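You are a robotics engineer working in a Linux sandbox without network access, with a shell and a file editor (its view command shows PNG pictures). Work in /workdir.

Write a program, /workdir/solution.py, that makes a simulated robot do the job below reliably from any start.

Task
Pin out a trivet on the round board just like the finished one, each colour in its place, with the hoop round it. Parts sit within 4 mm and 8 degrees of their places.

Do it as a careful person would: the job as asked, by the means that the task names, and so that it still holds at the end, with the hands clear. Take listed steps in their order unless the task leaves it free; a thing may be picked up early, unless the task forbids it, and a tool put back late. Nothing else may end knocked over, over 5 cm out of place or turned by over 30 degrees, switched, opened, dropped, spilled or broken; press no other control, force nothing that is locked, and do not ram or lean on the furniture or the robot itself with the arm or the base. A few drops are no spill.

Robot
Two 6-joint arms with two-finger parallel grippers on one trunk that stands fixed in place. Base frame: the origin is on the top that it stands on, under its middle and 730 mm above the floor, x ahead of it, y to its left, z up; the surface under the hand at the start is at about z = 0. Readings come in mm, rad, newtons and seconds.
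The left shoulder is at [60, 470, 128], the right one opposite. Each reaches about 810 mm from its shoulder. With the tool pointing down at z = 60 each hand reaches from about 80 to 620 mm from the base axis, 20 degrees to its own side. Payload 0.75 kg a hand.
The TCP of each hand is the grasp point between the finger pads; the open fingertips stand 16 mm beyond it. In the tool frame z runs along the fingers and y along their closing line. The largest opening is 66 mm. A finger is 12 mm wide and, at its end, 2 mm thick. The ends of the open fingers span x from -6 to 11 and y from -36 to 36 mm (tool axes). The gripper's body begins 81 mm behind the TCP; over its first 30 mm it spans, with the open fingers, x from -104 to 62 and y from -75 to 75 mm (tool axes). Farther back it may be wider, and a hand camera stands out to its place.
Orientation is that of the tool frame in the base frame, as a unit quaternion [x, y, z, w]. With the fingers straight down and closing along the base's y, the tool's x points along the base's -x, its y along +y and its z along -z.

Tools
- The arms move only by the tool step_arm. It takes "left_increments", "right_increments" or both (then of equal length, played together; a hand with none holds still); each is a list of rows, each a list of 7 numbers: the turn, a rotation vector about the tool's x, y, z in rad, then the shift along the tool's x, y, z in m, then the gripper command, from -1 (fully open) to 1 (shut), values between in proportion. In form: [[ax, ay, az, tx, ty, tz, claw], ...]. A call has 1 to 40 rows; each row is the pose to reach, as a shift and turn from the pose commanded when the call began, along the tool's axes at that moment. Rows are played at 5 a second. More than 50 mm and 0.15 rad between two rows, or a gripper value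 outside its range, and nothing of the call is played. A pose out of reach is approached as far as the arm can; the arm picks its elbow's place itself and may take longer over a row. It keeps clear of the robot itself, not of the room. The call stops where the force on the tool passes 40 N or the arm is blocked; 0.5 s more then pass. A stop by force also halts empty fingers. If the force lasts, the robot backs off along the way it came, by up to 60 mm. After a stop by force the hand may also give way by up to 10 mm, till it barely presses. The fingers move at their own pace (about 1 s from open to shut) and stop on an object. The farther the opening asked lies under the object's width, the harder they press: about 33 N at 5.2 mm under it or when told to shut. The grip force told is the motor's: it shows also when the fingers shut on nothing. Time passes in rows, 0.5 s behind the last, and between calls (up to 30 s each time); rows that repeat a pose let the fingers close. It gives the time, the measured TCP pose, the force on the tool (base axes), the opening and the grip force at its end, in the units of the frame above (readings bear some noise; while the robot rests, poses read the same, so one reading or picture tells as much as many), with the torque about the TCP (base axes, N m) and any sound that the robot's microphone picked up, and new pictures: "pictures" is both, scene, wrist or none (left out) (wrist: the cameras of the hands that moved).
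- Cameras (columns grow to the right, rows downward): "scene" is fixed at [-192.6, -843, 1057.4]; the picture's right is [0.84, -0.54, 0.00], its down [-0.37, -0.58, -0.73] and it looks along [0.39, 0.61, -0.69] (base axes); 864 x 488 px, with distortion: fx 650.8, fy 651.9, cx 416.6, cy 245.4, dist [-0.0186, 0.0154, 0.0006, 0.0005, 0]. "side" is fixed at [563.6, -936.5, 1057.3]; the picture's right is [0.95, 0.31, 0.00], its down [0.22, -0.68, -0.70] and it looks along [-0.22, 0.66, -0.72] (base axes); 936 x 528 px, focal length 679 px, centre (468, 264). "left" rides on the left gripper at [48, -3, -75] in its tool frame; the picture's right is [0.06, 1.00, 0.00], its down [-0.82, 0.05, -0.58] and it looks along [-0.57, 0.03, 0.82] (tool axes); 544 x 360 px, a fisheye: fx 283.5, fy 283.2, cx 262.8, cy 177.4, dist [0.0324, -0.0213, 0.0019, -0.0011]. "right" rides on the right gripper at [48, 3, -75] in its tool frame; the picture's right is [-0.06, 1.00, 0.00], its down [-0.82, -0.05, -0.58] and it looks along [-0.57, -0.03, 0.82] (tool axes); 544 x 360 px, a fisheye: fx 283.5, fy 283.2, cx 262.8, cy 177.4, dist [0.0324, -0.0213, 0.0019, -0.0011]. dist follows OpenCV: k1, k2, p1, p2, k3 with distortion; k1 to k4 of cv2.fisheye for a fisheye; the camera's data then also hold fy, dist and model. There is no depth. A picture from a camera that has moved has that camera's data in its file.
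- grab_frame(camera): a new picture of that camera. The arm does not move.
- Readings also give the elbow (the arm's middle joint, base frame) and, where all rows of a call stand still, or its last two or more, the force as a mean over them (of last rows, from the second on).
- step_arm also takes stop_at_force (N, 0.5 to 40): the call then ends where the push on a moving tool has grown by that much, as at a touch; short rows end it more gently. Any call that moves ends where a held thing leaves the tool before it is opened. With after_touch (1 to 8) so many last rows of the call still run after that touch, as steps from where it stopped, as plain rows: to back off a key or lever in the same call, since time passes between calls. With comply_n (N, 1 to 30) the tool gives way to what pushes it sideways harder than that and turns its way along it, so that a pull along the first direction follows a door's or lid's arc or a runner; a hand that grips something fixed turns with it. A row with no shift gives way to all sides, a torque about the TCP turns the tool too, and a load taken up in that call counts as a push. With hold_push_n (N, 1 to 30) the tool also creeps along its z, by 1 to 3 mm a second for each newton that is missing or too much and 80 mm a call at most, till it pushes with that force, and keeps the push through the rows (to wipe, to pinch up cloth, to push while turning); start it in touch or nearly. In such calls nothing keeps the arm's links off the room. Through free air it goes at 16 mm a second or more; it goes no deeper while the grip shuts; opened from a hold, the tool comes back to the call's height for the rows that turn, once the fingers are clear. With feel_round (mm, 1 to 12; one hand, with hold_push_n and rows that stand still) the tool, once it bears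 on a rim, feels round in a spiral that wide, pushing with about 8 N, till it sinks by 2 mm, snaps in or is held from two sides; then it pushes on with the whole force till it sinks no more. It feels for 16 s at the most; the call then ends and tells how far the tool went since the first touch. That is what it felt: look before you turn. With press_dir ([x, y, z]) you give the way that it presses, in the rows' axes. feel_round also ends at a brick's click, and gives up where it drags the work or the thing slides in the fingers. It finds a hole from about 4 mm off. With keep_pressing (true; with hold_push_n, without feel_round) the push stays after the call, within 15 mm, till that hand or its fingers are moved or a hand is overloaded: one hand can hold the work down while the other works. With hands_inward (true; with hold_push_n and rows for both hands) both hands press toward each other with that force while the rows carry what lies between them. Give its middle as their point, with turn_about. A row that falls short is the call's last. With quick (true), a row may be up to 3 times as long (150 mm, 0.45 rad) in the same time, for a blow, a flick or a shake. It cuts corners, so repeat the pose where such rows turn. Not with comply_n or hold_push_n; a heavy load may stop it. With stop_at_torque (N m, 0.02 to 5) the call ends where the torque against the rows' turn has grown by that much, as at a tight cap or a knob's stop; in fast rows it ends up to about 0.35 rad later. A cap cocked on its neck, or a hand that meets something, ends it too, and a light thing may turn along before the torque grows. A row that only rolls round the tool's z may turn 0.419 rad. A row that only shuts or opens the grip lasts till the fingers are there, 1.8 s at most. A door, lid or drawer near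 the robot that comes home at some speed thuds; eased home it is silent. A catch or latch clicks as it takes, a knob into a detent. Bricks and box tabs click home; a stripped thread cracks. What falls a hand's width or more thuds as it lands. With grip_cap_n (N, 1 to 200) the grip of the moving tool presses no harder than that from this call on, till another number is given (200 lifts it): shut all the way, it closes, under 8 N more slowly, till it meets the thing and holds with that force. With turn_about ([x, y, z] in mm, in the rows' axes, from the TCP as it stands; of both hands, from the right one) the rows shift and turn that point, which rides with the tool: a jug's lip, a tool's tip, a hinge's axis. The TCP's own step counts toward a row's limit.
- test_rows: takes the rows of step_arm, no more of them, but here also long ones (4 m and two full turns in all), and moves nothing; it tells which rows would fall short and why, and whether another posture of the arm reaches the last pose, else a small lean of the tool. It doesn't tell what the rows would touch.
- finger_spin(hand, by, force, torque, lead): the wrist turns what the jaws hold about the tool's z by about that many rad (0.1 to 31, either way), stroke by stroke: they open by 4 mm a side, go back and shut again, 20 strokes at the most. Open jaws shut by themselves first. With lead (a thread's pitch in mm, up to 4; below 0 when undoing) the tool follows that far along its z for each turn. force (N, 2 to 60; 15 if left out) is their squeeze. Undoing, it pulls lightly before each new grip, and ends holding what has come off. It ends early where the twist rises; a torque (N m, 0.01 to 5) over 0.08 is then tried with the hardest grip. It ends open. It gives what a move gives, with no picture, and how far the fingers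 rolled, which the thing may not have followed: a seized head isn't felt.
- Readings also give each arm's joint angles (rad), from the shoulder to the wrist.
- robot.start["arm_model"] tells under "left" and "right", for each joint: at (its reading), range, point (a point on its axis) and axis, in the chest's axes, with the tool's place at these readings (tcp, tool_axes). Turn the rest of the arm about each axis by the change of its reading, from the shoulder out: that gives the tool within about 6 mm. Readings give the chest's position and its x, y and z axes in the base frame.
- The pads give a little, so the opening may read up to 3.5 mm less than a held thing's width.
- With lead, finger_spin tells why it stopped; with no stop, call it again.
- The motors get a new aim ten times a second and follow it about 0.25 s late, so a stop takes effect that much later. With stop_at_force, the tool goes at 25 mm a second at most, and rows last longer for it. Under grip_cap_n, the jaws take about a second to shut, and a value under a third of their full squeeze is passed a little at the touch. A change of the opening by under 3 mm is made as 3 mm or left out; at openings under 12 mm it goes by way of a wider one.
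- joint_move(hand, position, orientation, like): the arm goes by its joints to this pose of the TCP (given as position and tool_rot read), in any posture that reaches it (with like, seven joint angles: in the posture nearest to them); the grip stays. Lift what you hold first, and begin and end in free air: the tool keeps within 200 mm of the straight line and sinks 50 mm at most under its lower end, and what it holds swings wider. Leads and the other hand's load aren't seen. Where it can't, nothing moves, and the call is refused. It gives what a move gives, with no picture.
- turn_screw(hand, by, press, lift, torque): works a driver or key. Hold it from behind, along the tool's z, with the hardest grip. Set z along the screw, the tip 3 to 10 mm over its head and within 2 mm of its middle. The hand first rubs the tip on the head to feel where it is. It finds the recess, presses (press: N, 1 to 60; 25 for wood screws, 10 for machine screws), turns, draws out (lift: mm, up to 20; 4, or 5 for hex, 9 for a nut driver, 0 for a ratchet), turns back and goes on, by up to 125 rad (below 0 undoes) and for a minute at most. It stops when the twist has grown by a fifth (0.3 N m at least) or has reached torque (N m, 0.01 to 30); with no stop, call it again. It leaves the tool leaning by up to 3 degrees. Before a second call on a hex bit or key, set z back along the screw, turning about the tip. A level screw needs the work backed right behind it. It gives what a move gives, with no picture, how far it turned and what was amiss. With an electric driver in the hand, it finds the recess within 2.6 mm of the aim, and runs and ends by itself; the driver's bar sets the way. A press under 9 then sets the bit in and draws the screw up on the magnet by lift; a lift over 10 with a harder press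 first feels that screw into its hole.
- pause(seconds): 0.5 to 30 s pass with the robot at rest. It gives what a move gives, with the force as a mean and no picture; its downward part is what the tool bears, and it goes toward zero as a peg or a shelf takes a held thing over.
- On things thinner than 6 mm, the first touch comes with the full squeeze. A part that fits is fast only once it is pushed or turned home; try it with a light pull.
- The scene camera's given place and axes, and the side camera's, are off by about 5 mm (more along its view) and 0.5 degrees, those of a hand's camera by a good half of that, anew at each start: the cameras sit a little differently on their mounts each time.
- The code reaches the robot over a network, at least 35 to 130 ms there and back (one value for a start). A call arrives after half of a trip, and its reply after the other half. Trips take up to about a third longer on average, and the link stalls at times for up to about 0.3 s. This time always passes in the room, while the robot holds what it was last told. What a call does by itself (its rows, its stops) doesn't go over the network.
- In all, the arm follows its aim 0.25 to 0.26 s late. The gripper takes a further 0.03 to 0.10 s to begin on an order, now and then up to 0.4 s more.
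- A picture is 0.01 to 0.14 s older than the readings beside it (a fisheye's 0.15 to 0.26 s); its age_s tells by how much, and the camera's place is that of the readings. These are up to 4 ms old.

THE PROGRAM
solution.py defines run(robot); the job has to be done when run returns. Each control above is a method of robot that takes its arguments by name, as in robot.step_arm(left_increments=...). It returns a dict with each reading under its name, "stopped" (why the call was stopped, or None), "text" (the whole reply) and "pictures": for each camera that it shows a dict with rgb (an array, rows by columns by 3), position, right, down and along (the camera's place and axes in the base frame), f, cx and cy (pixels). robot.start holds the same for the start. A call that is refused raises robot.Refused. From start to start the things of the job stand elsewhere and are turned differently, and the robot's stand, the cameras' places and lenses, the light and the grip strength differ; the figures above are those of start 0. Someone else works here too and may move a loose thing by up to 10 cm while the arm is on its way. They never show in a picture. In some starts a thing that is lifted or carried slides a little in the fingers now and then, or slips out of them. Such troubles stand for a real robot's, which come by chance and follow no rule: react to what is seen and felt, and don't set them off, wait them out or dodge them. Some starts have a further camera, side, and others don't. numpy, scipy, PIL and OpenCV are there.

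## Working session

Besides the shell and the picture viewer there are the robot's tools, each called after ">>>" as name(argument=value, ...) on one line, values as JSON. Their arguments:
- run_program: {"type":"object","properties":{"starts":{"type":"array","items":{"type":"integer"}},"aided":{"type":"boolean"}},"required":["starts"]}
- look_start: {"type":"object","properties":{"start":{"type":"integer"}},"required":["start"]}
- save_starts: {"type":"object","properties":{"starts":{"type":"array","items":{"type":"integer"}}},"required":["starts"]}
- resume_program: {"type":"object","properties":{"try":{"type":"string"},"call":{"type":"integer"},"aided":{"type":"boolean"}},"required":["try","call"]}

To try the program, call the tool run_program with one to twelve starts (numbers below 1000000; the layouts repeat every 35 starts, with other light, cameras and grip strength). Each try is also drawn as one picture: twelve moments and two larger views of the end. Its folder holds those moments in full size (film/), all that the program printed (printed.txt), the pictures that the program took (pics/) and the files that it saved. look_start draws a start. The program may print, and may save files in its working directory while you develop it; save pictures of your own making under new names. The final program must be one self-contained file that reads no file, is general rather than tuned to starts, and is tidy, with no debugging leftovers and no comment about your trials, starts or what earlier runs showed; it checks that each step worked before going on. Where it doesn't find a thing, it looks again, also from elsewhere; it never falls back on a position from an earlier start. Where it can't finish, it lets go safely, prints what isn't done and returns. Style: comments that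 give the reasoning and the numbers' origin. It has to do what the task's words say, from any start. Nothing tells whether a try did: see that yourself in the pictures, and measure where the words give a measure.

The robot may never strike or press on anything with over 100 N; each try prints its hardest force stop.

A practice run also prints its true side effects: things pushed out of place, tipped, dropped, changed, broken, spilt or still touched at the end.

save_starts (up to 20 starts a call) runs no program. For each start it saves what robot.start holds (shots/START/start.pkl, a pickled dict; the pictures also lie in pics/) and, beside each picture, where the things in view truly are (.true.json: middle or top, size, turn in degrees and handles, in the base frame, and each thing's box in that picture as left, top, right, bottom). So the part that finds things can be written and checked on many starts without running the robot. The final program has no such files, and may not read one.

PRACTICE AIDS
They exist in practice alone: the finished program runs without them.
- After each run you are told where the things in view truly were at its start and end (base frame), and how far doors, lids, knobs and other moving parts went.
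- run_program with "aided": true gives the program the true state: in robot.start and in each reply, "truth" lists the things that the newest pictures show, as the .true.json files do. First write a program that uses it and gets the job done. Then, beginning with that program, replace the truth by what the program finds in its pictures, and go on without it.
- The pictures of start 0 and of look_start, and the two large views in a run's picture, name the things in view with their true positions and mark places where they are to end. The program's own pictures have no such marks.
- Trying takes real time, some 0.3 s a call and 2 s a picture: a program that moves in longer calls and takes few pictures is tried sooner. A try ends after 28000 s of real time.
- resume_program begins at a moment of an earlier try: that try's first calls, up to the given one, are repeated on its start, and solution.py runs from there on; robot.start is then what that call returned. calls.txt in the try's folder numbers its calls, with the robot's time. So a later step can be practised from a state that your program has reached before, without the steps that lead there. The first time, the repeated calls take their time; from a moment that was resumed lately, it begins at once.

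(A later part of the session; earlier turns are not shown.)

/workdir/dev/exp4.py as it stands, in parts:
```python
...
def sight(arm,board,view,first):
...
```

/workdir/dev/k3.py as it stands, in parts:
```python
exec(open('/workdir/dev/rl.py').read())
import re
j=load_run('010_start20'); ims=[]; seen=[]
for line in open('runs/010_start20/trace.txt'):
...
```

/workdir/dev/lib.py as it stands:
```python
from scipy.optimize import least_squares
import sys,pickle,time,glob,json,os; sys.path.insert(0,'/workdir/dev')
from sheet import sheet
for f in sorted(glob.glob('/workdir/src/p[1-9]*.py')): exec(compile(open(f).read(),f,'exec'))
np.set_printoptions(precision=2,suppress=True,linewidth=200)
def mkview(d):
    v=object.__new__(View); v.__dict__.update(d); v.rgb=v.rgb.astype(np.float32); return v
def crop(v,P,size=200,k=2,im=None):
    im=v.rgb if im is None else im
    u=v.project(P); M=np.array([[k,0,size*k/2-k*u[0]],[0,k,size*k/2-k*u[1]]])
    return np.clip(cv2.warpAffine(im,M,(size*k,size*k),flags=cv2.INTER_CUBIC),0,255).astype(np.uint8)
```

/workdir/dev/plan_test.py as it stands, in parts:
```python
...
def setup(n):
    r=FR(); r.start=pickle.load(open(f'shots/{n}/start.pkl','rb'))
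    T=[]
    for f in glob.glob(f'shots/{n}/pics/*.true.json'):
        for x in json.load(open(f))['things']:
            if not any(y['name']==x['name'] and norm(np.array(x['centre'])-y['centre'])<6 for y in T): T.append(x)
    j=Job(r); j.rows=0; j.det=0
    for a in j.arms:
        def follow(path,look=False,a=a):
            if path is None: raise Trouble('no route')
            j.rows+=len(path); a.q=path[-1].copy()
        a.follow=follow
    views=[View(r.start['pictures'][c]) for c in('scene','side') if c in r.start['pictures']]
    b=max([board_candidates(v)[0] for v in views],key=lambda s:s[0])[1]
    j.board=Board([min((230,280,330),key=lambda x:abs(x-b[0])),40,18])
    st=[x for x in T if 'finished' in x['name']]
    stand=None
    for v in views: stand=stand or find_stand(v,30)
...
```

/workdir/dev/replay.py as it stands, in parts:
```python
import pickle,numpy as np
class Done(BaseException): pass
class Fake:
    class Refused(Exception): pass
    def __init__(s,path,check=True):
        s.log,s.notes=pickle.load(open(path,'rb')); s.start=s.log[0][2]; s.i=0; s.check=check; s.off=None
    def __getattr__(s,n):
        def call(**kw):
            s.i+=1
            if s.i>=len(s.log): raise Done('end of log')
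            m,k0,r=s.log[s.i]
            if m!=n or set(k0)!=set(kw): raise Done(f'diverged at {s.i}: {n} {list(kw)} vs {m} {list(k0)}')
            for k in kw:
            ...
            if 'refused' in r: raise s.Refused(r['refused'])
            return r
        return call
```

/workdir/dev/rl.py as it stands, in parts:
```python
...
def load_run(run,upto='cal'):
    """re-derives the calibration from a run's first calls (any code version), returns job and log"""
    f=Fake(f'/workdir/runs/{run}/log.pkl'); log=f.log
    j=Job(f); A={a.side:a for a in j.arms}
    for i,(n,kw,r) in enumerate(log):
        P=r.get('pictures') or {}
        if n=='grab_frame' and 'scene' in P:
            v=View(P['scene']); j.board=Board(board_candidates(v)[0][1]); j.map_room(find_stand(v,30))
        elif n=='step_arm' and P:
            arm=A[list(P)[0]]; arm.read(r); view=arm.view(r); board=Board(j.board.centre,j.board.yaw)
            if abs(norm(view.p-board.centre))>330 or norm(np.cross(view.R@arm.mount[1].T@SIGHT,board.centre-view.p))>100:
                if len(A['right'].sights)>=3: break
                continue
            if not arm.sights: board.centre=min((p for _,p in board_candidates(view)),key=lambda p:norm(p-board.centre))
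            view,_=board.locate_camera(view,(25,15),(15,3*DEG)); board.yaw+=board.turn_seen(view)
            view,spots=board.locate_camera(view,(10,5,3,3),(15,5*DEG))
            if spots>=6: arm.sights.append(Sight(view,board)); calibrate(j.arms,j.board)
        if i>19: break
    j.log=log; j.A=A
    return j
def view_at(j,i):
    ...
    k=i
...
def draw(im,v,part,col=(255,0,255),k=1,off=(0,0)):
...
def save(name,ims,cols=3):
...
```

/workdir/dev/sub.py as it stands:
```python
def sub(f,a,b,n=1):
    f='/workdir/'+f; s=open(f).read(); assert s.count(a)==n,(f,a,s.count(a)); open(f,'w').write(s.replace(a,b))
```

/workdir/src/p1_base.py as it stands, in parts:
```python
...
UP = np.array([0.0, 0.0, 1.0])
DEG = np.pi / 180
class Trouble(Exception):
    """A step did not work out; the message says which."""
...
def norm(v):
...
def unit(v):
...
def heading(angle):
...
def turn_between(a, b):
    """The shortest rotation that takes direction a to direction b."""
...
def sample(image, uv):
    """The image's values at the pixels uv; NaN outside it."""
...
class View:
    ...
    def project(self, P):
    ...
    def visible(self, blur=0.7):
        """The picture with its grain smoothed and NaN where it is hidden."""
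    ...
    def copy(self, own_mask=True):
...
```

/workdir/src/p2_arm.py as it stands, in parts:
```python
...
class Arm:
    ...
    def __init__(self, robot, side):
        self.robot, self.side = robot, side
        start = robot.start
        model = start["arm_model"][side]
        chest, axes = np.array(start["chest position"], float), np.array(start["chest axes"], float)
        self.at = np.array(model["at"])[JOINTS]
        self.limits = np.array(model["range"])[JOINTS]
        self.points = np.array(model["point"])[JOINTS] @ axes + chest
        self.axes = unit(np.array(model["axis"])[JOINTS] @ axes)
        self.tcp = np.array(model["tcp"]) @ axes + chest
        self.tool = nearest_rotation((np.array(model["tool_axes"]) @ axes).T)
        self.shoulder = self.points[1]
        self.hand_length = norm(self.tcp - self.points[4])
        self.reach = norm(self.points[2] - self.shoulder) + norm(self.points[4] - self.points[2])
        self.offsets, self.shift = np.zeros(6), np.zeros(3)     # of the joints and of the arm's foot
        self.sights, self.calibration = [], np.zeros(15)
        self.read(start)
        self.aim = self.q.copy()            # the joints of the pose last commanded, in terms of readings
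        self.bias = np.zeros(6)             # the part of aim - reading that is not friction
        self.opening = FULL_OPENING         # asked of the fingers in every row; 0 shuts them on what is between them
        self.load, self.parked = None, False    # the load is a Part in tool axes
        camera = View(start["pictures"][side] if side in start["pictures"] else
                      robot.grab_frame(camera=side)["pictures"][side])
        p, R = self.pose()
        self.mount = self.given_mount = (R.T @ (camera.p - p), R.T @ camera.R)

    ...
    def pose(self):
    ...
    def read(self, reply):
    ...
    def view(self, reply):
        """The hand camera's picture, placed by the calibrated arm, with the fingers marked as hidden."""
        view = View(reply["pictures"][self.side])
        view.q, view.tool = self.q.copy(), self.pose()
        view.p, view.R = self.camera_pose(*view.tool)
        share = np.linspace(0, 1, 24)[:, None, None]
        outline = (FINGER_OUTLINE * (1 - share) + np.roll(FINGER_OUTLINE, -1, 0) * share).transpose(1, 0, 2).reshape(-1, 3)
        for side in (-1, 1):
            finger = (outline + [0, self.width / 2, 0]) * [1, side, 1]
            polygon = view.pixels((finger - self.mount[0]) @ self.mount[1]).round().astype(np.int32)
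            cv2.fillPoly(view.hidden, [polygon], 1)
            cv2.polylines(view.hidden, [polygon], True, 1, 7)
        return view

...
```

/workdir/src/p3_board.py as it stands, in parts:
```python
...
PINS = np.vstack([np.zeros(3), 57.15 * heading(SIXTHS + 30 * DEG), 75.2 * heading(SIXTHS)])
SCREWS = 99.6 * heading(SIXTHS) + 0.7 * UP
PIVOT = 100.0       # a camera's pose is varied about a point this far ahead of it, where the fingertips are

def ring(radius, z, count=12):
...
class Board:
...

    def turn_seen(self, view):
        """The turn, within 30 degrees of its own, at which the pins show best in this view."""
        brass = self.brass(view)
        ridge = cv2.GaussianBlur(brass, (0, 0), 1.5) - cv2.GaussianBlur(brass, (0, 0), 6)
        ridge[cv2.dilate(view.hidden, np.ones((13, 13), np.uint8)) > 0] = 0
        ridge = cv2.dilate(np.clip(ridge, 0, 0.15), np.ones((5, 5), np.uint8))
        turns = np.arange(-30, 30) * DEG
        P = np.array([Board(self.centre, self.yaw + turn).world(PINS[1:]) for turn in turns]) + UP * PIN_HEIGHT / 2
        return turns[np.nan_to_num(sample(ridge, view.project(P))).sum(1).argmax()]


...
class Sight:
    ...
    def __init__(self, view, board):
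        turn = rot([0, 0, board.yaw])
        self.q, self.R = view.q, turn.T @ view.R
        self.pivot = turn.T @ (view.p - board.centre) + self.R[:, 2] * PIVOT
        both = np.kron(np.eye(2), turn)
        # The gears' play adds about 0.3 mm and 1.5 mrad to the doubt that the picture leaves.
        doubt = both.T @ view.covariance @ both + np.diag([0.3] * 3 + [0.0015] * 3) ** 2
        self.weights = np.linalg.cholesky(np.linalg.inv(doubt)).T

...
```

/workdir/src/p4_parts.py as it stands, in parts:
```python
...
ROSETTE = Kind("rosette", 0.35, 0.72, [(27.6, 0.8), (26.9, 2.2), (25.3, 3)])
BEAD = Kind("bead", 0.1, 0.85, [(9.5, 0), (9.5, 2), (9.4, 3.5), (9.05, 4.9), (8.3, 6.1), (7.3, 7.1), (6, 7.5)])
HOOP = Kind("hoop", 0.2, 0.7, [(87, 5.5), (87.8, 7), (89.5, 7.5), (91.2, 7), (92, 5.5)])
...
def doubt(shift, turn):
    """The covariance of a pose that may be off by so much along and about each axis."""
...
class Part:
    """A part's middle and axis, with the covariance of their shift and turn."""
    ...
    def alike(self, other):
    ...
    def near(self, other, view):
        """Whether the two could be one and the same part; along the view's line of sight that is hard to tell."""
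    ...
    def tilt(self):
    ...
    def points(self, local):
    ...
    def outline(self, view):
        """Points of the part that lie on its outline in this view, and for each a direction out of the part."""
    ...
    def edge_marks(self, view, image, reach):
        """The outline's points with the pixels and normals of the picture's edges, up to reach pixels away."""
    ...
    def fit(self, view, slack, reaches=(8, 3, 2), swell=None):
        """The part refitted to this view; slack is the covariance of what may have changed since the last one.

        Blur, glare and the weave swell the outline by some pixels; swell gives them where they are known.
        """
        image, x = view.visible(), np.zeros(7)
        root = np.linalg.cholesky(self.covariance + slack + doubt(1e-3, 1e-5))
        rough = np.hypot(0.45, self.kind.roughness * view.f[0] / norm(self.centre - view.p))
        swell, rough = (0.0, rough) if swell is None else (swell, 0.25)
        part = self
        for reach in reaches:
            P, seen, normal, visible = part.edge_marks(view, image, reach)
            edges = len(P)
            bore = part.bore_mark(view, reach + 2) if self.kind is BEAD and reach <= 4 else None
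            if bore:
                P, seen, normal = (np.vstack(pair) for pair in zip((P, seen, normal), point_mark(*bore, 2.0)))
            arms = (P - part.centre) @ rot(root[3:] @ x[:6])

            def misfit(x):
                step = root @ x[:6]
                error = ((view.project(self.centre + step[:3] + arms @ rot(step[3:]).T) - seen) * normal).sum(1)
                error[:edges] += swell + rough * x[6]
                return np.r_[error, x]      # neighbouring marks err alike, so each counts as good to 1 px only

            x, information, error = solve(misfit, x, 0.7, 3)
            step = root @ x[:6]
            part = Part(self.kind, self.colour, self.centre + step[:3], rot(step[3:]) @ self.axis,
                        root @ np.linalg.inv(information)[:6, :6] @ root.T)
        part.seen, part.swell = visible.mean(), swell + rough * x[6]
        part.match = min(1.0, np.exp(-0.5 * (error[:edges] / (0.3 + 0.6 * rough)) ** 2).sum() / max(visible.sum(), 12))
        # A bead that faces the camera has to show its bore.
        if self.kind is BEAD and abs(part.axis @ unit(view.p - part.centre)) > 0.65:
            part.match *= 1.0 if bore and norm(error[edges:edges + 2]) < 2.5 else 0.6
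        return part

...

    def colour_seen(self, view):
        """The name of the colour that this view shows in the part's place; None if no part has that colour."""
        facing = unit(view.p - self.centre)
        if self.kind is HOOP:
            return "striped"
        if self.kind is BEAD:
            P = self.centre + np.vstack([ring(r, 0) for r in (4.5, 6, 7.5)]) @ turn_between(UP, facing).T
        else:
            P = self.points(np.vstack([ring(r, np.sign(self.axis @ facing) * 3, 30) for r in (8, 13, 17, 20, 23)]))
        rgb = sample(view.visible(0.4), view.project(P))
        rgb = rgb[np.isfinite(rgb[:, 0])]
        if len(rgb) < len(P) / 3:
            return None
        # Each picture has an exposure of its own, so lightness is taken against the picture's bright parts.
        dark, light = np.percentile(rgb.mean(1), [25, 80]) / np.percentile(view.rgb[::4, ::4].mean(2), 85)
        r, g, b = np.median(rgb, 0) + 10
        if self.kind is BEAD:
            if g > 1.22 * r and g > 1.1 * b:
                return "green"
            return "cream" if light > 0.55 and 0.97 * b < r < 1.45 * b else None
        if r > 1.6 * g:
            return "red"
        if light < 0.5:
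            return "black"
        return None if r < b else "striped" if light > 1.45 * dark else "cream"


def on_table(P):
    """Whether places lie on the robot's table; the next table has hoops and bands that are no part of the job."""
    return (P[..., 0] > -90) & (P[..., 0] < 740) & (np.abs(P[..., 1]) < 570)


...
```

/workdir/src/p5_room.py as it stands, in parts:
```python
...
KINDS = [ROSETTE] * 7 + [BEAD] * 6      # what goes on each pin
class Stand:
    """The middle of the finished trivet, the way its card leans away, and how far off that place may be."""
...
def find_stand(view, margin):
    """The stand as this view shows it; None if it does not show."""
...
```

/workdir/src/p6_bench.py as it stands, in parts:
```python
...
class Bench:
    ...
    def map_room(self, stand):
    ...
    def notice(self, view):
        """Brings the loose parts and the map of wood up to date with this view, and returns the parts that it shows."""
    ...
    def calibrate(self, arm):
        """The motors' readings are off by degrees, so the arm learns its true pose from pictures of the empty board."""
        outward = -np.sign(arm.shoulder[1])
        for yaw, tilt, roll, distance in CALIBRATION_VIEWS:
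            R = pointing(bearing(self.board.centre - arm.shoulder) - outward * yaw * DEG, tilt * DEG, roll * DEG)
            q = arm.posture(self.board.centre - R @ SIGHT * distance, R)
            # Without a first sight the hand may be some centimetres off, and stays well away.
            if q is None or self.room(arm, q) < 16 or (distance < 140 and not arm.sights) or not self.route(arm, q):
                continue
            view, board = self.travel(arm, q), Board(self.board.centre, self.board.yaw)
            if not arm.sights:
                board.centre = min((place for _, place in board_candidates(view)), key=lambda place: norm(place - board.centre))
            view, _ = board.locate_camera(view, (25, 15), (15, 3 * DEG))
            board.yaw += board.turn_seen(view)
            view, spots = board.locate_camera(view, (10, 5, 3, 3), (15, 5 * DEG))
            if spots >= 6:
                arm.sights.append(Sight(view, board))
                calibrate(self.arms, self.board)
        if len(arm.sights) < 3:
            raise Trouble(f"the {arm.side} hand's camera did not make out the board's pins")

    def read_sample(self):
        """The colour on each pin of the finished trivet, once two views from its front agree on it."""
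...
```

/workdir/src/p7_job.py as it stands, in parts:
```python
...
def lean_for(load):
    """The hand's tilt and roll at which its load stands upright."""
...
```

```bash
cd /workdir; cat > dev/k4.py <<'E'
exec(open('/workdir/dev/rl.py').read())
j=load_run('010_start20'); ims=[]
for i0,c,lean,later in [(44,[3.3,0,12.1],7.1,[46]),(66,[2.7,.3,10.9],12.5,[68,80]),(98,[.9,0,14.6],6.8,[100])]:
    load=Part(ROSETTE,'striped',c,[np.sin(lean*DEG),0,np.cos(lean*DEG)],doubt([1.5,1,.9],[.03,.07,.03])); sw=None
    for i in [i0]+later:
        v=view_at(j,i); v.p,v.R=j.A[v.side].mount
        f=load.fit(v,doubt(0,0) if i==i0 else doubt([2.5,.3,2.5],[.01,.1,.01]),(14,6,3,2),sw)
        if i==i0: load=f; sw=f.swell
        print(i,f.centre,np.array(lean_for(f))/DEG,f'm{f.match:.2f} s{f.seen:.2f} sw{f.swell:.2f}')
        a=crop(v,load.centre,210,2); off=v.project(load.centre)-105
        draw(a,v,load,k=2,off=off)
        P,seen,n,vis=load.edge_marks(v,v.visible(),3)
        for u in (seen-off)*2: cv2.circle(a,(int(u[0]+.5),int(u[1]+.5)),1,(0,255,0),-1)
        ims.append(a)
save('pics/k4.png',ims,4)
E
time python dev/k4.py
```

```text
44 [ 3.37  0.03 12.35] [ 7.53 -0.27] m0.66 s0.79 sw-0.58
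46 [ 3.3   0.01 12.57] [ 7.2  -0.59] m0.44 s0.79 sw-0.59
66 [ 2.76  0.3  10.94] [12.26 -0.49] m0.69 s0.79 sw-0.03
68 [ 2.77  0.31 10.89] [11.99 -0.69] m0.47 s0.79 sw-0.03
80 [ 2.7   0.24 11.14] [11.68 -0.62] m0.42 s0.79 sw-0.03
98 [ 0.92  0.09 14.48] [7.34 0.04] m0.64 s0.81 sw0.19
100 [ 0.73  0.07 14.98] [6.75 0.04] m0.39 s0.81 sw0.18
real	0m2.468s
user	0m2.309s
sys	0m0.309s
```

View /workdir/pics/k4.png

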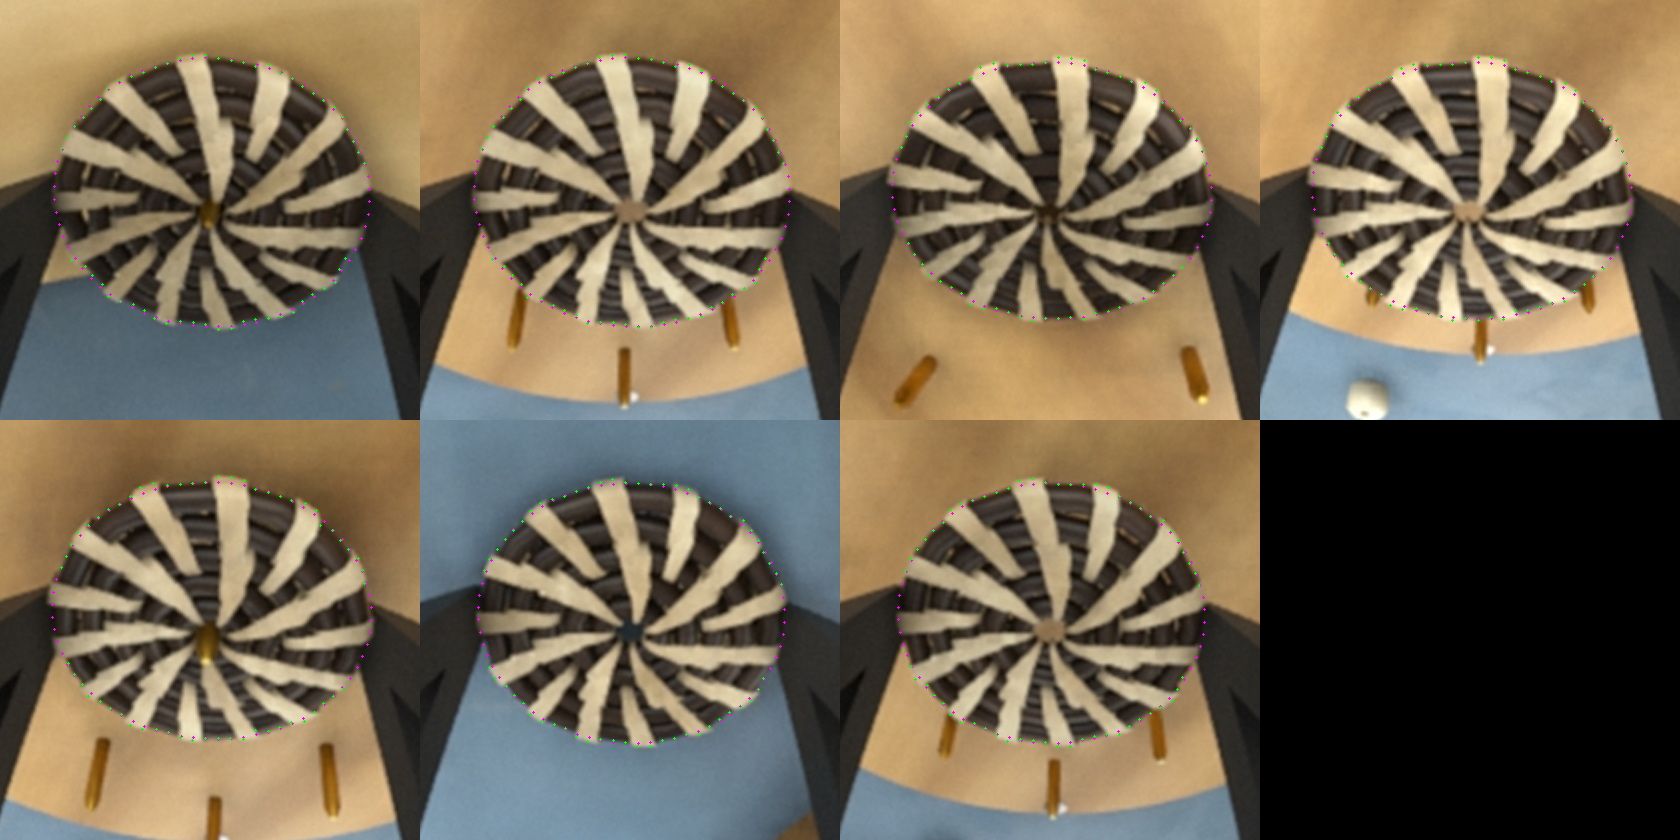

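```bash
cd /workdir; python - <<'E'
exec(open('dev/sub.py').read())
sub('src/p4_parts.py','''        swell, rough = (0.0, rough) if swell is None else (swell, 0.25)
''','''        swell, leeway = (0.0, rough) if swell is None else (swell, 0.25)
''')
sub('src/p4_parts.py','error[:edges] += swell + rough * x[6]','error[:edges] += swell + leeway * x[6]')
sub('src/p4_parts.py','visible.mean(), swell + rough * x[6]','visible.mean(), swell + leeway * x[6]')
sub('src/p2_arm.py','''        self.sights, self.calibration = [], np.zeros(15)
''','''        self.sights, self.calibration = [], np.zeros(15)
        self.gains = np.ones(3, np.float32)                     # these take out the camera's colour cast
''')
sub('src/p2_arm.py','''        view.q, view.tool = self.q.copy(), self.pose()
''','''        view.rgb *= self.gains
        view.q, view.tool = self.q.copy(), self.pose()
''')
sub('src/p3_board.py','''PIVOT = 100.0 ''','''WOOD = np.array([1.25, 1.0, 0.68])      # its red, green and blue, as a camera without a colour cast shows them
PIVOT = 100.0 ''')
sub('src/p3_board.py','''    def turn_seen(self, view):''','''    def colour_seen(self, view):
        """The red, green and blue of the empty board's top, as shares of its green."""
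        rgb = sample(view.visible(), view.project(self.centre + np.vstack([ring(r, 0, 30) for r in (20, 40, 66, 88)])))
        return np.nanmedian(rgb / (rgb[:, 1:2] + 1), 0)

    def turn_seen(self, view):''')
sub('src/p3_board.py','''        self.q, self.R = view.q, turn.T @ view.R
''','''        self.q, self.R, self.colour = view.q, turn.T @ view.R, board.colour_seen(view)
''')
sub('src/p6_bench.py','''            raise Trouble(f"the {arm.side} hand's camera did not make out the board's pins")
''','''            raise Trouble(f"the {arm.side} hand's camera did not make out the board's pins")
        arm.gains = (WOOD / np.median([sight.colour for sight in arm.sights], 0)).astype(np.float32)
''')
sub('dev/rl.py','''    j.log=log; j.A=A''','''    for a in j.arms:
        if a.sights: a.gains=(WOOD/np.median([s.colour for s in a.sights],0)).astype(np.float32)
    j.log=log; j.A=A''')
E
cat > dev/k5.py <<'E'
exec(open('/workdir/dev/rl.py').read())
def feats(p,v):
    facing=unit(v.p-p.centre)
    if p.kind is BEAD: P=p.centre+np.vstack([ring(r,0) for r in(4.5,6,7.5)])@turn_between(UP,facing).T
    else: P=p.points(np.vstack([ring(r,np.sign(p.axis@facing)*3,41) for r in(11,15,19,23)]))
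    c=sample(v.visible(.4),v.project(P)); c=c[np.isfinite(c[:,0])]+3
    if len(c)<len(P)/3: return None
    L=c.mean(1); d,m,l=np.percentile(L,[20,50,80]); ref=np.percentile(v.rgb[::4,::4].mean(2),85)
    r,g,b=np.median(c,0); br=c[L>=l].mean(0)
    return [np.log(r/g),np.log(b/g),np.log(m/ref),np.log(l/d),np.log(br[2]/br[0]),norm(v.p-p.centre)]
F=[]
for run in ['008_start109','008_start17','008_start20','008_start7','010_start0','010_start20']:
    j=load_run(run)
    idx=[i for i,(n,kw,r) in enumerate(j.log) if i>0 and r.get('pictures') and list(r['pictures'])[0] in('left','right')]
    for i in idx[:250:1+(len(idx)>200)]:
        v=view_at(j,i)
        if not j.A[v.side].sights: continue
        for x in v.truth or []:
            k=ROSETTE if 'rosette' in x['name'] else BEAD if 'bead' in x['name'] else None
            if not k or x['centre'][1]<-590 or x['tilt']>4: continue
            p=Part(k,None,x['centre'])
            if norm(p.centre-v.p)>450: continue
            p=p.fit(v,doubt(4,0.001),(12,4,2))
            if p.match<.62 or p.seen<.6: continue
            f=feats(p,v)
            if f: F.append((x['name'],run,i,f,p.match))
        if run=='010_start0' and i>19:
            s=find_stand(v,8)
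            for kind,pin,c in zip(KINDS,PINS,'sbcrbcrcgcgcg'):
                f=feats(Part(kind,None,s.middle+s.R@(pin+UP*(kind.half-HOOP.half)),s.R[:,2]),v)
                F.append(('S '+c+kind.name,run,i,f,1))
        for name,P in(('wood',j.board.centre+80*heading(1.*i)),('stock',np.array([310+j.board.centre[0]*0,255,10.])),('table',np.array([120+i%7*30,-120.,0]))):
            f=feats(Part(BEAD,None,P),v)
            if f and i<20: F.append((name,run,i,f,1))
pickle.dump(F,open('dev/F.pkl','wb'))
for n in sorted({f[0] for f in F}):
    X=np.array([f[3] for f in F if f[0]==n]); print(f'{n:16s} {len(X):4d}',' | '.join(' '.join(f'{a:5.2f}' for a in np.percentile(X[:,k],[0,3,50,97,100])) for k in range(5)))
E
time python dev/k5.py
```

```text
S brosette          8  0.06  0.07  0.10  0.13  0.13 | -0.07 -0.07 -0.05 -0.02 -0.01 | -1.62 -1.61 -1.49 -1.33 -1.33 |  0.26  0.26  0.28  0.34  0.35 | -0.09 -0.09 -0.05 -0.03 -0.03
S cbead            12  0.02  0.02  0.03  0.05  0.05 | -0.12 -0.12 -0.09 -0.08 -0.08 | -0.17 -0.15  0.01  0.06  0.06 |  0.10  0.11  0.23  0.54  0.67 | -0.15 -0.14 -0.10 -0.08 -0.07
S crosette          8  0.10  0.10  0.11  0.12  0.12 | -0.20 -0.20 -0.18 -0.18 -0.18 | -0.27 -0.26 -0.14 -0.10 -0.09 |  0.17  0.17  0.21  0.28  0.29 | -0.25 -0.24 -0.22 -0.21 -0.21
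S gbead            12 -0.46 -0.45 -0.40 -0.29 -0.28 | -0.32 -0.32 -0.30 -0.24 -0.23 | -0.89 -0.89 -0.84 -0.71 -0.71 |  0.15  0.15  0.29  0.36  0.37 |  0.10  0.10  0.12  0.13  0.13
S rrosette          8  0.82  0.82  0.90  1.00  1.01 | -0.19 -0.19 -0.14 -0.10 -0.09 | -1.06 -1.05 -0.89 -0.78 -0.78 |  0.22  0.22  0.23  0.29  0.30 | -1.14 -1.14 -0.96 -0.76 -0.76
S srosette          4  0.10  0.10  0.11  0.12  0.12 | -0.18 -0.18 -0.16 -0.14 -0.14 | -0.52 -0.52 -0.49 -0.47 -0.47 |  0.75  0.75  0.86  0.95  0.96 | -0.18 -0.18 -0.17 -0.16 -0.15
black rosette     151  0.02  0.03  0.07  0.13  0.14 | -0.11 -0.09 -0.05 -0.01 -0.00 | -1.38 -1.31 -1.01 -0.51 -0.16 |  0.15  0.18  0.26  0.51  0.66 | -0.40 -0.35 -0.12 -0.00  0.00
cream bead        185 -0.05 -0.04  0.04  0.10  0.17 | -0.28 -0.18 -0.11  0.06  0.07 | -0.44 -0.05  0.18  0.39  0.42 |  0.00  0.02  0.31  0.57  1.01 | -0.17 -0.13 -0.08  0.13  0.13
cream rosette     106  0.07  0.07  0.10  0.12  0.13 | -0.24 -0.22 -0.20 -0.14 -0.11 | -0.14 -0.07  0.10  0.24  0.26 |  0.06  0.09  0.18  0.28  0.31 | -0.31 -0.29 -0.23 -0.13 -0.12
green bead        163 -0.56 -0.50 -0.43 -0.33 -0.29 | -0.43 -0.38 -0.32 -0.26 -0.22 | -0.99 -0.94 -0.63 -0.31 -0.24 |  0.11  0.17  0.56  0.83  1.07 | -0.01 -0.01  0.08  0.13  0.15
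red rosette       127 -0.00  0.24  0.70  0.94  0.98 | -0.17 -0.16 -0.10 -0.01  0.03 | -1.11 -0.66 -0.46 -0.19 -0.07 |  0.07  0.12  0.21  0.36  0.51 | -1.09 -1.07 -0.68 -0.19  0.06
stock              46  0.02  0.03  0.10  0.22  0.22 | -0.43 -0.40 -0.22 -0.01 -0.01 | -0.91 -0.86 -0.36  0.07  0.12 |  0.02  0.02  0.27  0.74  0.79 | -0.63 -0.59 -0.31 -0.01  0.00
striped rosette    71  0.07  0.07  0.10  0.14  0.17 | -0.22 -0.21 -0.17 -0.12 -0.09 | -0.61 -0.60 -0.26 -0.12 -0.03 |  0.16  0.27  1.11  1.28  1.29 | -0.30 -0.26 -0.20 -0.15 -0.12
table              32 -0.18 -0.17 -0.13  0.13  0.15 | -0.29 -0.29  0.11  0.15  0.16 | -0.30 -0.29 -0.03  0.17  0.18 |  0.01  0.01  0.04  0.60  0.69 | -0.44 -0.37  0.24  0.31  0.35
wood               67  0.10  0.14  0.21  0.27  0.31 | -0.45 -0.44 -0.36 -0.26 -0.18 | -0.51 -0.36 -0.00  0.15  0.17 |  0.01  0.01  0.06  0.26  0.43 | -0.68 -0.66 -0.55 -0.37 -0.30
real	0m56.276s
user	0m54.889s
sys	0m0.578s
```

```bash
cd /workdir; python - <<'E'
exec(open('dev/sub.py').read())
s=open('src/p4_parts.py').read()
a=s.index('            P = self.points(np.vstack([ring(r, np.sign(self.axis @ facing) * 3, 30)'); b=s.index('def on_table')
s=s[:a]+'''            P = self.points(np.vstack([ring(r, np.sign(self.axis @ facing) * 3, 41) for r in (11, 15, 19, 23)]))
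        rgb = sample(view.visible(0.4), view.project(P))
        rgb = rgb[np.isfinite(rgb[:, 0])] + 3
        if len(rgb) < len(P) / 3:
            return None
        # Each picture has an exposure of its own, so lightness is taken against the picture's bright parts.
        dark, light, bright = np.log(np.percentile(rgb.mean(1), [20, 50, 80]) / np.percentile(view.rgb[::4, ::4].mean(2), 85))
        # As logarithms against green, (red, blue) measure (-0.43, -0.32) on green, (0.04, -0.11) on cream beads,
        # (0.1, -0.2) on cream rosettes, (0.07, -0.05) on black, (0.25 or more, -0.1) on red, (0.22, -0.39) on wood
        # and (-0.13, 0.11) on the table.
        red, _, blue = np.log(np.median(rgb, 0) / np.median(rgb[:, 1]))
        if self.kind is BEAD:
            if red < -0.22 and blue < -0.12:
                return "green"
            return "cream" if -0.08 < red < 0.15 and blue > -0.26 and light > -0.5 else None
        if red < -0.03 or blue < -0.28:
            return None
        if red > 0.2:
            return "red"
        if bright - dark > 0.6:
            return "striped"
        # Glare can make the black one light, but not yellow.
        return "black" if light - 5 * blue < 0.2 else "cream"


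'''+s[b:]
open('src/p4_parts.py','w').write(s)
E
cat > dev/k6.py <<'E'
exec(open('/workdir/dev/rl.py').read())
K=lambda n: ROSETTE if 'rosette' in n else BEAD if 'bead' in n else HOOP if 'hoop' in n else None
R=[]; fi=[]; mi=[]; t0=time.time(); nv=0
for run,step in [(a.split(':')[0],int(a.split(':')[1])) for a in sys.argv[2:]]:
    j=load_run(run)
    if j.stand is None: j.map_room(Stand(np.array([545,78,106.]),0,30))
    idx=[i for i,(n,kw,r) in enumerate(j.log) if i>0 and r.get('pictures') and list(r['pictures'])[0] in('left','right') and r.get(list(r['pictures'])[0]+'_width',0)>62]
    for i in idx[::step]:
        v=view_at(j,i)
        if not j.A[v.side].sights or v.p[2]<130: continue
        j.loose=[]; found=j.notice(v); nv+=1
        T=[Part(K(x['name']),x['name'].split()[0],x['centre']) for x in v.truth if K(x['name']) and x['centre'][1]>-590]
        for p in found:
            ok=[t for t in T if t.alike(p) and t.near(p,v)]
            R.append((p.kind.name,p.colour,bool(ok),p.match,p.seen,p.tilt()/DEG,p.centre[2],abs(p.axis@unit(v.p-p.centre)),(p.centre-ok[0].centre)[2] if ok else 0))
            if not ok:
                im=v.rgb.copy()
                for u in v.project(p.outline(v)[0][::3]): cv2.circle(im,(int(u[0]+.5),int(u[1]+.5)),0,(255,0,255),-1)
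                a=crop(v,p.centre,110,2,im); cv2.putText(a,f'{i} {p.colour[0]}{p.kind.name[0]} {p.match:.2f} t{p.tilt()/DEG:.0f} s{p.seen:.1f} z{p.centre[2]:.0f}',(2,14),0,.45,(0,255,255),1); fi.append(a)
        for t in T:
            if any(t.near(p,v) for p in found) or norm(t.centre-v.p)>450 or unit(t.centre-v.p)[2]>-.65: continue
            if np.isfinite(sample(v.visible(),v.project(t.outline(v)[0]))[:,0]).mean()<.9: continue
            a=crop(v,t.centre,110,2); cv2.putText(a,f'MISS {i} {t.colour[0]}{t.kind.name[0]}',(2,14),0,.45,(255,255,0),1); mi.append(a)
print(nv,'views',f'{(time.time()-t0)/nv:.2f}s each',len(R),'found',len(fi),'false',len(mi),'missed')
for key in sorted({r[:3] for r in R}):
    X=np.array([r[3:] for r in R if r[:3]==key]); print(key,len(X),' | '.join(' '.join(f'{a:.2f}' if k in(0,1,4) else f'{a:.0f}' for a in np.percentile(X[:,k],[0,5,50,95,100])) for k in range(6)))
if fi: save(f'pics/k6{sys.argv[1]}f.png',fi[:28],7)
if mi: save(f'pics/k6{sys.argv[1]}m.png',mi[::max(1,len(mi)//28)][:28],7)
E
(python dev/k6.py a 010_start20:3 > /tmp/a.txt &  python dev/k6.py b 008_start109:1 008_start17:1 008_start7:1 010_start0:1 > /tmp/b.txt; wait); cat /tmp/a.txt /tmp/b.txt
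```

```text
143 views 1.57s each 651 found 35 false 59 missed
('bead', 'cream', False) 4 0.64 0.65 0.67 0.71 0.71 | 0.53 0.54 0.76 0.94 0.94 | 63 65 79 81 81 | -0 0 7 16 17 | 0.13 0.15 0.29 0.33 0.34 | 0 0 0 0 0
('bead', 'cream', True) 68 0.60 0.70 0.95 0.98 1.00 | 0.68 1.00 1.00 1.00 1.00 | 1 1 3 63 81 | 8 8 10 13 15 | 0.06 0.53 0.84 0.99 1.00 | -17 -16 1 3 4
('bead', 'green', True) 142 0.65 0.74 0.93 0.99 1.00 | 0.61 0.74 1.00 1.00 1.00 | 0 1 3 77 88 | 9 9 11 17 26 | 0.00 0.34 0.77 0.98 1.00 | -15 -14 1 3 6
('hoop', 'striped', True) 14 0.65 0.78 0.88 0.90 0.90 | 0.55 0.58 0.99 1.00 1.00 | 0 0 0 0 1 | 5 5 7 15 25 | 0.42 0.44 0.50 0.99 1.00 | -3 -3 -1 1 1
('rosette', 'black', False) 3 0.58 0.59 0.65 0.67 0.67 | 0.72 0.73 0.81 0.96 0.97 | 27 31 61 71 72 | -9 -7 12 20 21 | 0.00 0.02 0.20 0.60 0.64 | 0 0 0 0 0
('rosette', 'black', True) 148 0.58 0.63 0.74 0.90 0.96 | 0.56 0.60 0.90 1.00 1.00 | 0 0 1 39 68 | -8 19 21 24 33 | 0.28 0.58 0.82 0.94 0.96 | -29 -4 -0 3 12
('rosette', 'cream', False) 5 0.61 0.61 0.62 0.78 0.81 | 0.67 0.73 1.00 1.00 1.00 | 27 29 42 50 51 | 9 9 19 26 27 | 0.00 0.00 0.04 0.58 0.66 | 0 0 0 0 0
('rosette', 'cream', True) 116 0.61 0.71 0.80 0.89 0.95 | 0.57 0.64 1.00 1.00 1.00 | 0 1 2 4 64 | 17 18 21 23 25 | 0.55 0.62 0.79 0.98 0.99 | -8 -4 -0 1 2
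('rosette', 'red', False) 8 0.59 0.59 0.66 0.71 0.72 | 0.60 0.61 0.67 0.90 1.00 | 16 18 51 56 56 | -4 3 20 33 33 | 0.16 0.16 0.48 0.84 0.86 | 0 0 0 0 0
('rosette', 'red', True) 109 0.59 0.64 0.78 0.91 0.97 | 0.53 0.61 1.00 1.00 1.00 | 0 1 2 21 51 | 9 19 21 25 27 | 0.24 0.57 0.80 0.98 1.00 | -12 -4 0 1 6
('rosette', 'striped', False) 15 0.58 0.59 0.63 0.72 0.72 | 0.57 0.62 0.89 1.00 1.00 | 23 26 39 53 54 | -3 1 20 35 39 | 0.02 0.12 0.30 0.68 0.76 | 0 0 0 0 0
('rosette', 'striped', True) 19 0.59 0.60 0.78 0.85 0.86 | 0.86 0.86 1.00 1.00 1.00 | 1 1 2 46 79 | 3 3 19 23 24 | 0.24 0.31 0.81 0.99 0.99 | -14 -10 -0 1 2
89 views 0.67s each 162 found 29 false 30 missed
('bead', 'cream', False) 17 0.89 0.90 0.96 0.99 1.00 | 0.68 0.74 1.00 1.00 1.00 | 1 1 3 18 72 | 9 10 11 13 13 | 0.36 0.60 0.87 0.99 0.99 | 0 0 0 0 0
('bead', 'cream', True) 39 0.83 0.89 0.95 0.99 0.99 | 0.61 0.97 1.00 1.00 1.00 | 1 1 4 14 20 | 7 8 11 13 14 | 0.46 0.68 0.89 0.98 1.00 | -9 -7 2 5 5
('bead', 'green', False) 7 0.94 0.94 0.97 0.99 0.99 | 0.71 0.80 1.00 1.00 1.00 | 1 2 3 17 17 | 9 9 11 11 11 | 0.40 0.41 0.73 0.96 0.98 | 0 0 0 0 0
('bead', 'green', True) 49 0.79 0.83 0.97 1.00 1.00 | 0.58 0.78 1.00 1.00 1.00 | 0 1 2 48 65 | 9 10 11 12 14 | 0.03 0.33 0.79 0.98 0.99 | 0 1 3 3 6
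('hoop', 'striped', True) 32 0.77 0.78 0.87 0.91 0.92 | 0.52 0.54 0.79 1.00 1.00 | 0 0 0 1 1 | 2 4 7 9 9 | 0.45 0.53 0.73 0.97 0.99 | -6 -4 -1 1 1
('rosette', 'black', True) 8 0.80 0.83 0.92 0.97 0.98 | 0.54 0.55 0.63 1.00 1.00 | 0 0 1 4 4 | 18 19 23 27 28 | 0.61 0.61 0.70 0.88 0.93 | -7 -6 -2 2 3
('rosette', 'cream', False) 3 0.61 0.62 0.63 0.87 0.89 | 1.00 1.00 1.00 1.00 1.00 | 45 46 49 65 66 | 6 6 8 25 26 | 0.01 0.01 0.02 0.02 0.02 | 0 0 0 0 0
('rosette', 'cream', True) 4 0.79 0.79 0.86 0.92 0.93 | 0.64 0.64 0.69 0.96 1.00 | 2 2 4 11 12 | 13 13 19 21 22 | 0.55 0.58 0.73 0.76 0.76 | -12 -12 -6 -4 -3
('rosette', 'red', True) 1 0.94 0.94 0.94 0.94 0.94 | 1.00 1.00 1.00 1.00 1.00 | 1 1 1 1 1 | 22 22 22 22 22 | 0.63 0.63 0.63 0.63 0.63 | -3 -3 -3 -3 -3
('rosette', 'striped', False) 2 0.75 0.76 0.82 0.89 0.90 | 0.85 0.85 0.92 0.99 1.00 | 0 3 24 45 47 | 20 20 23 25 26 | 0.13 0.16 0.37 0.58 0.61 | 0 0 0 0 0
```

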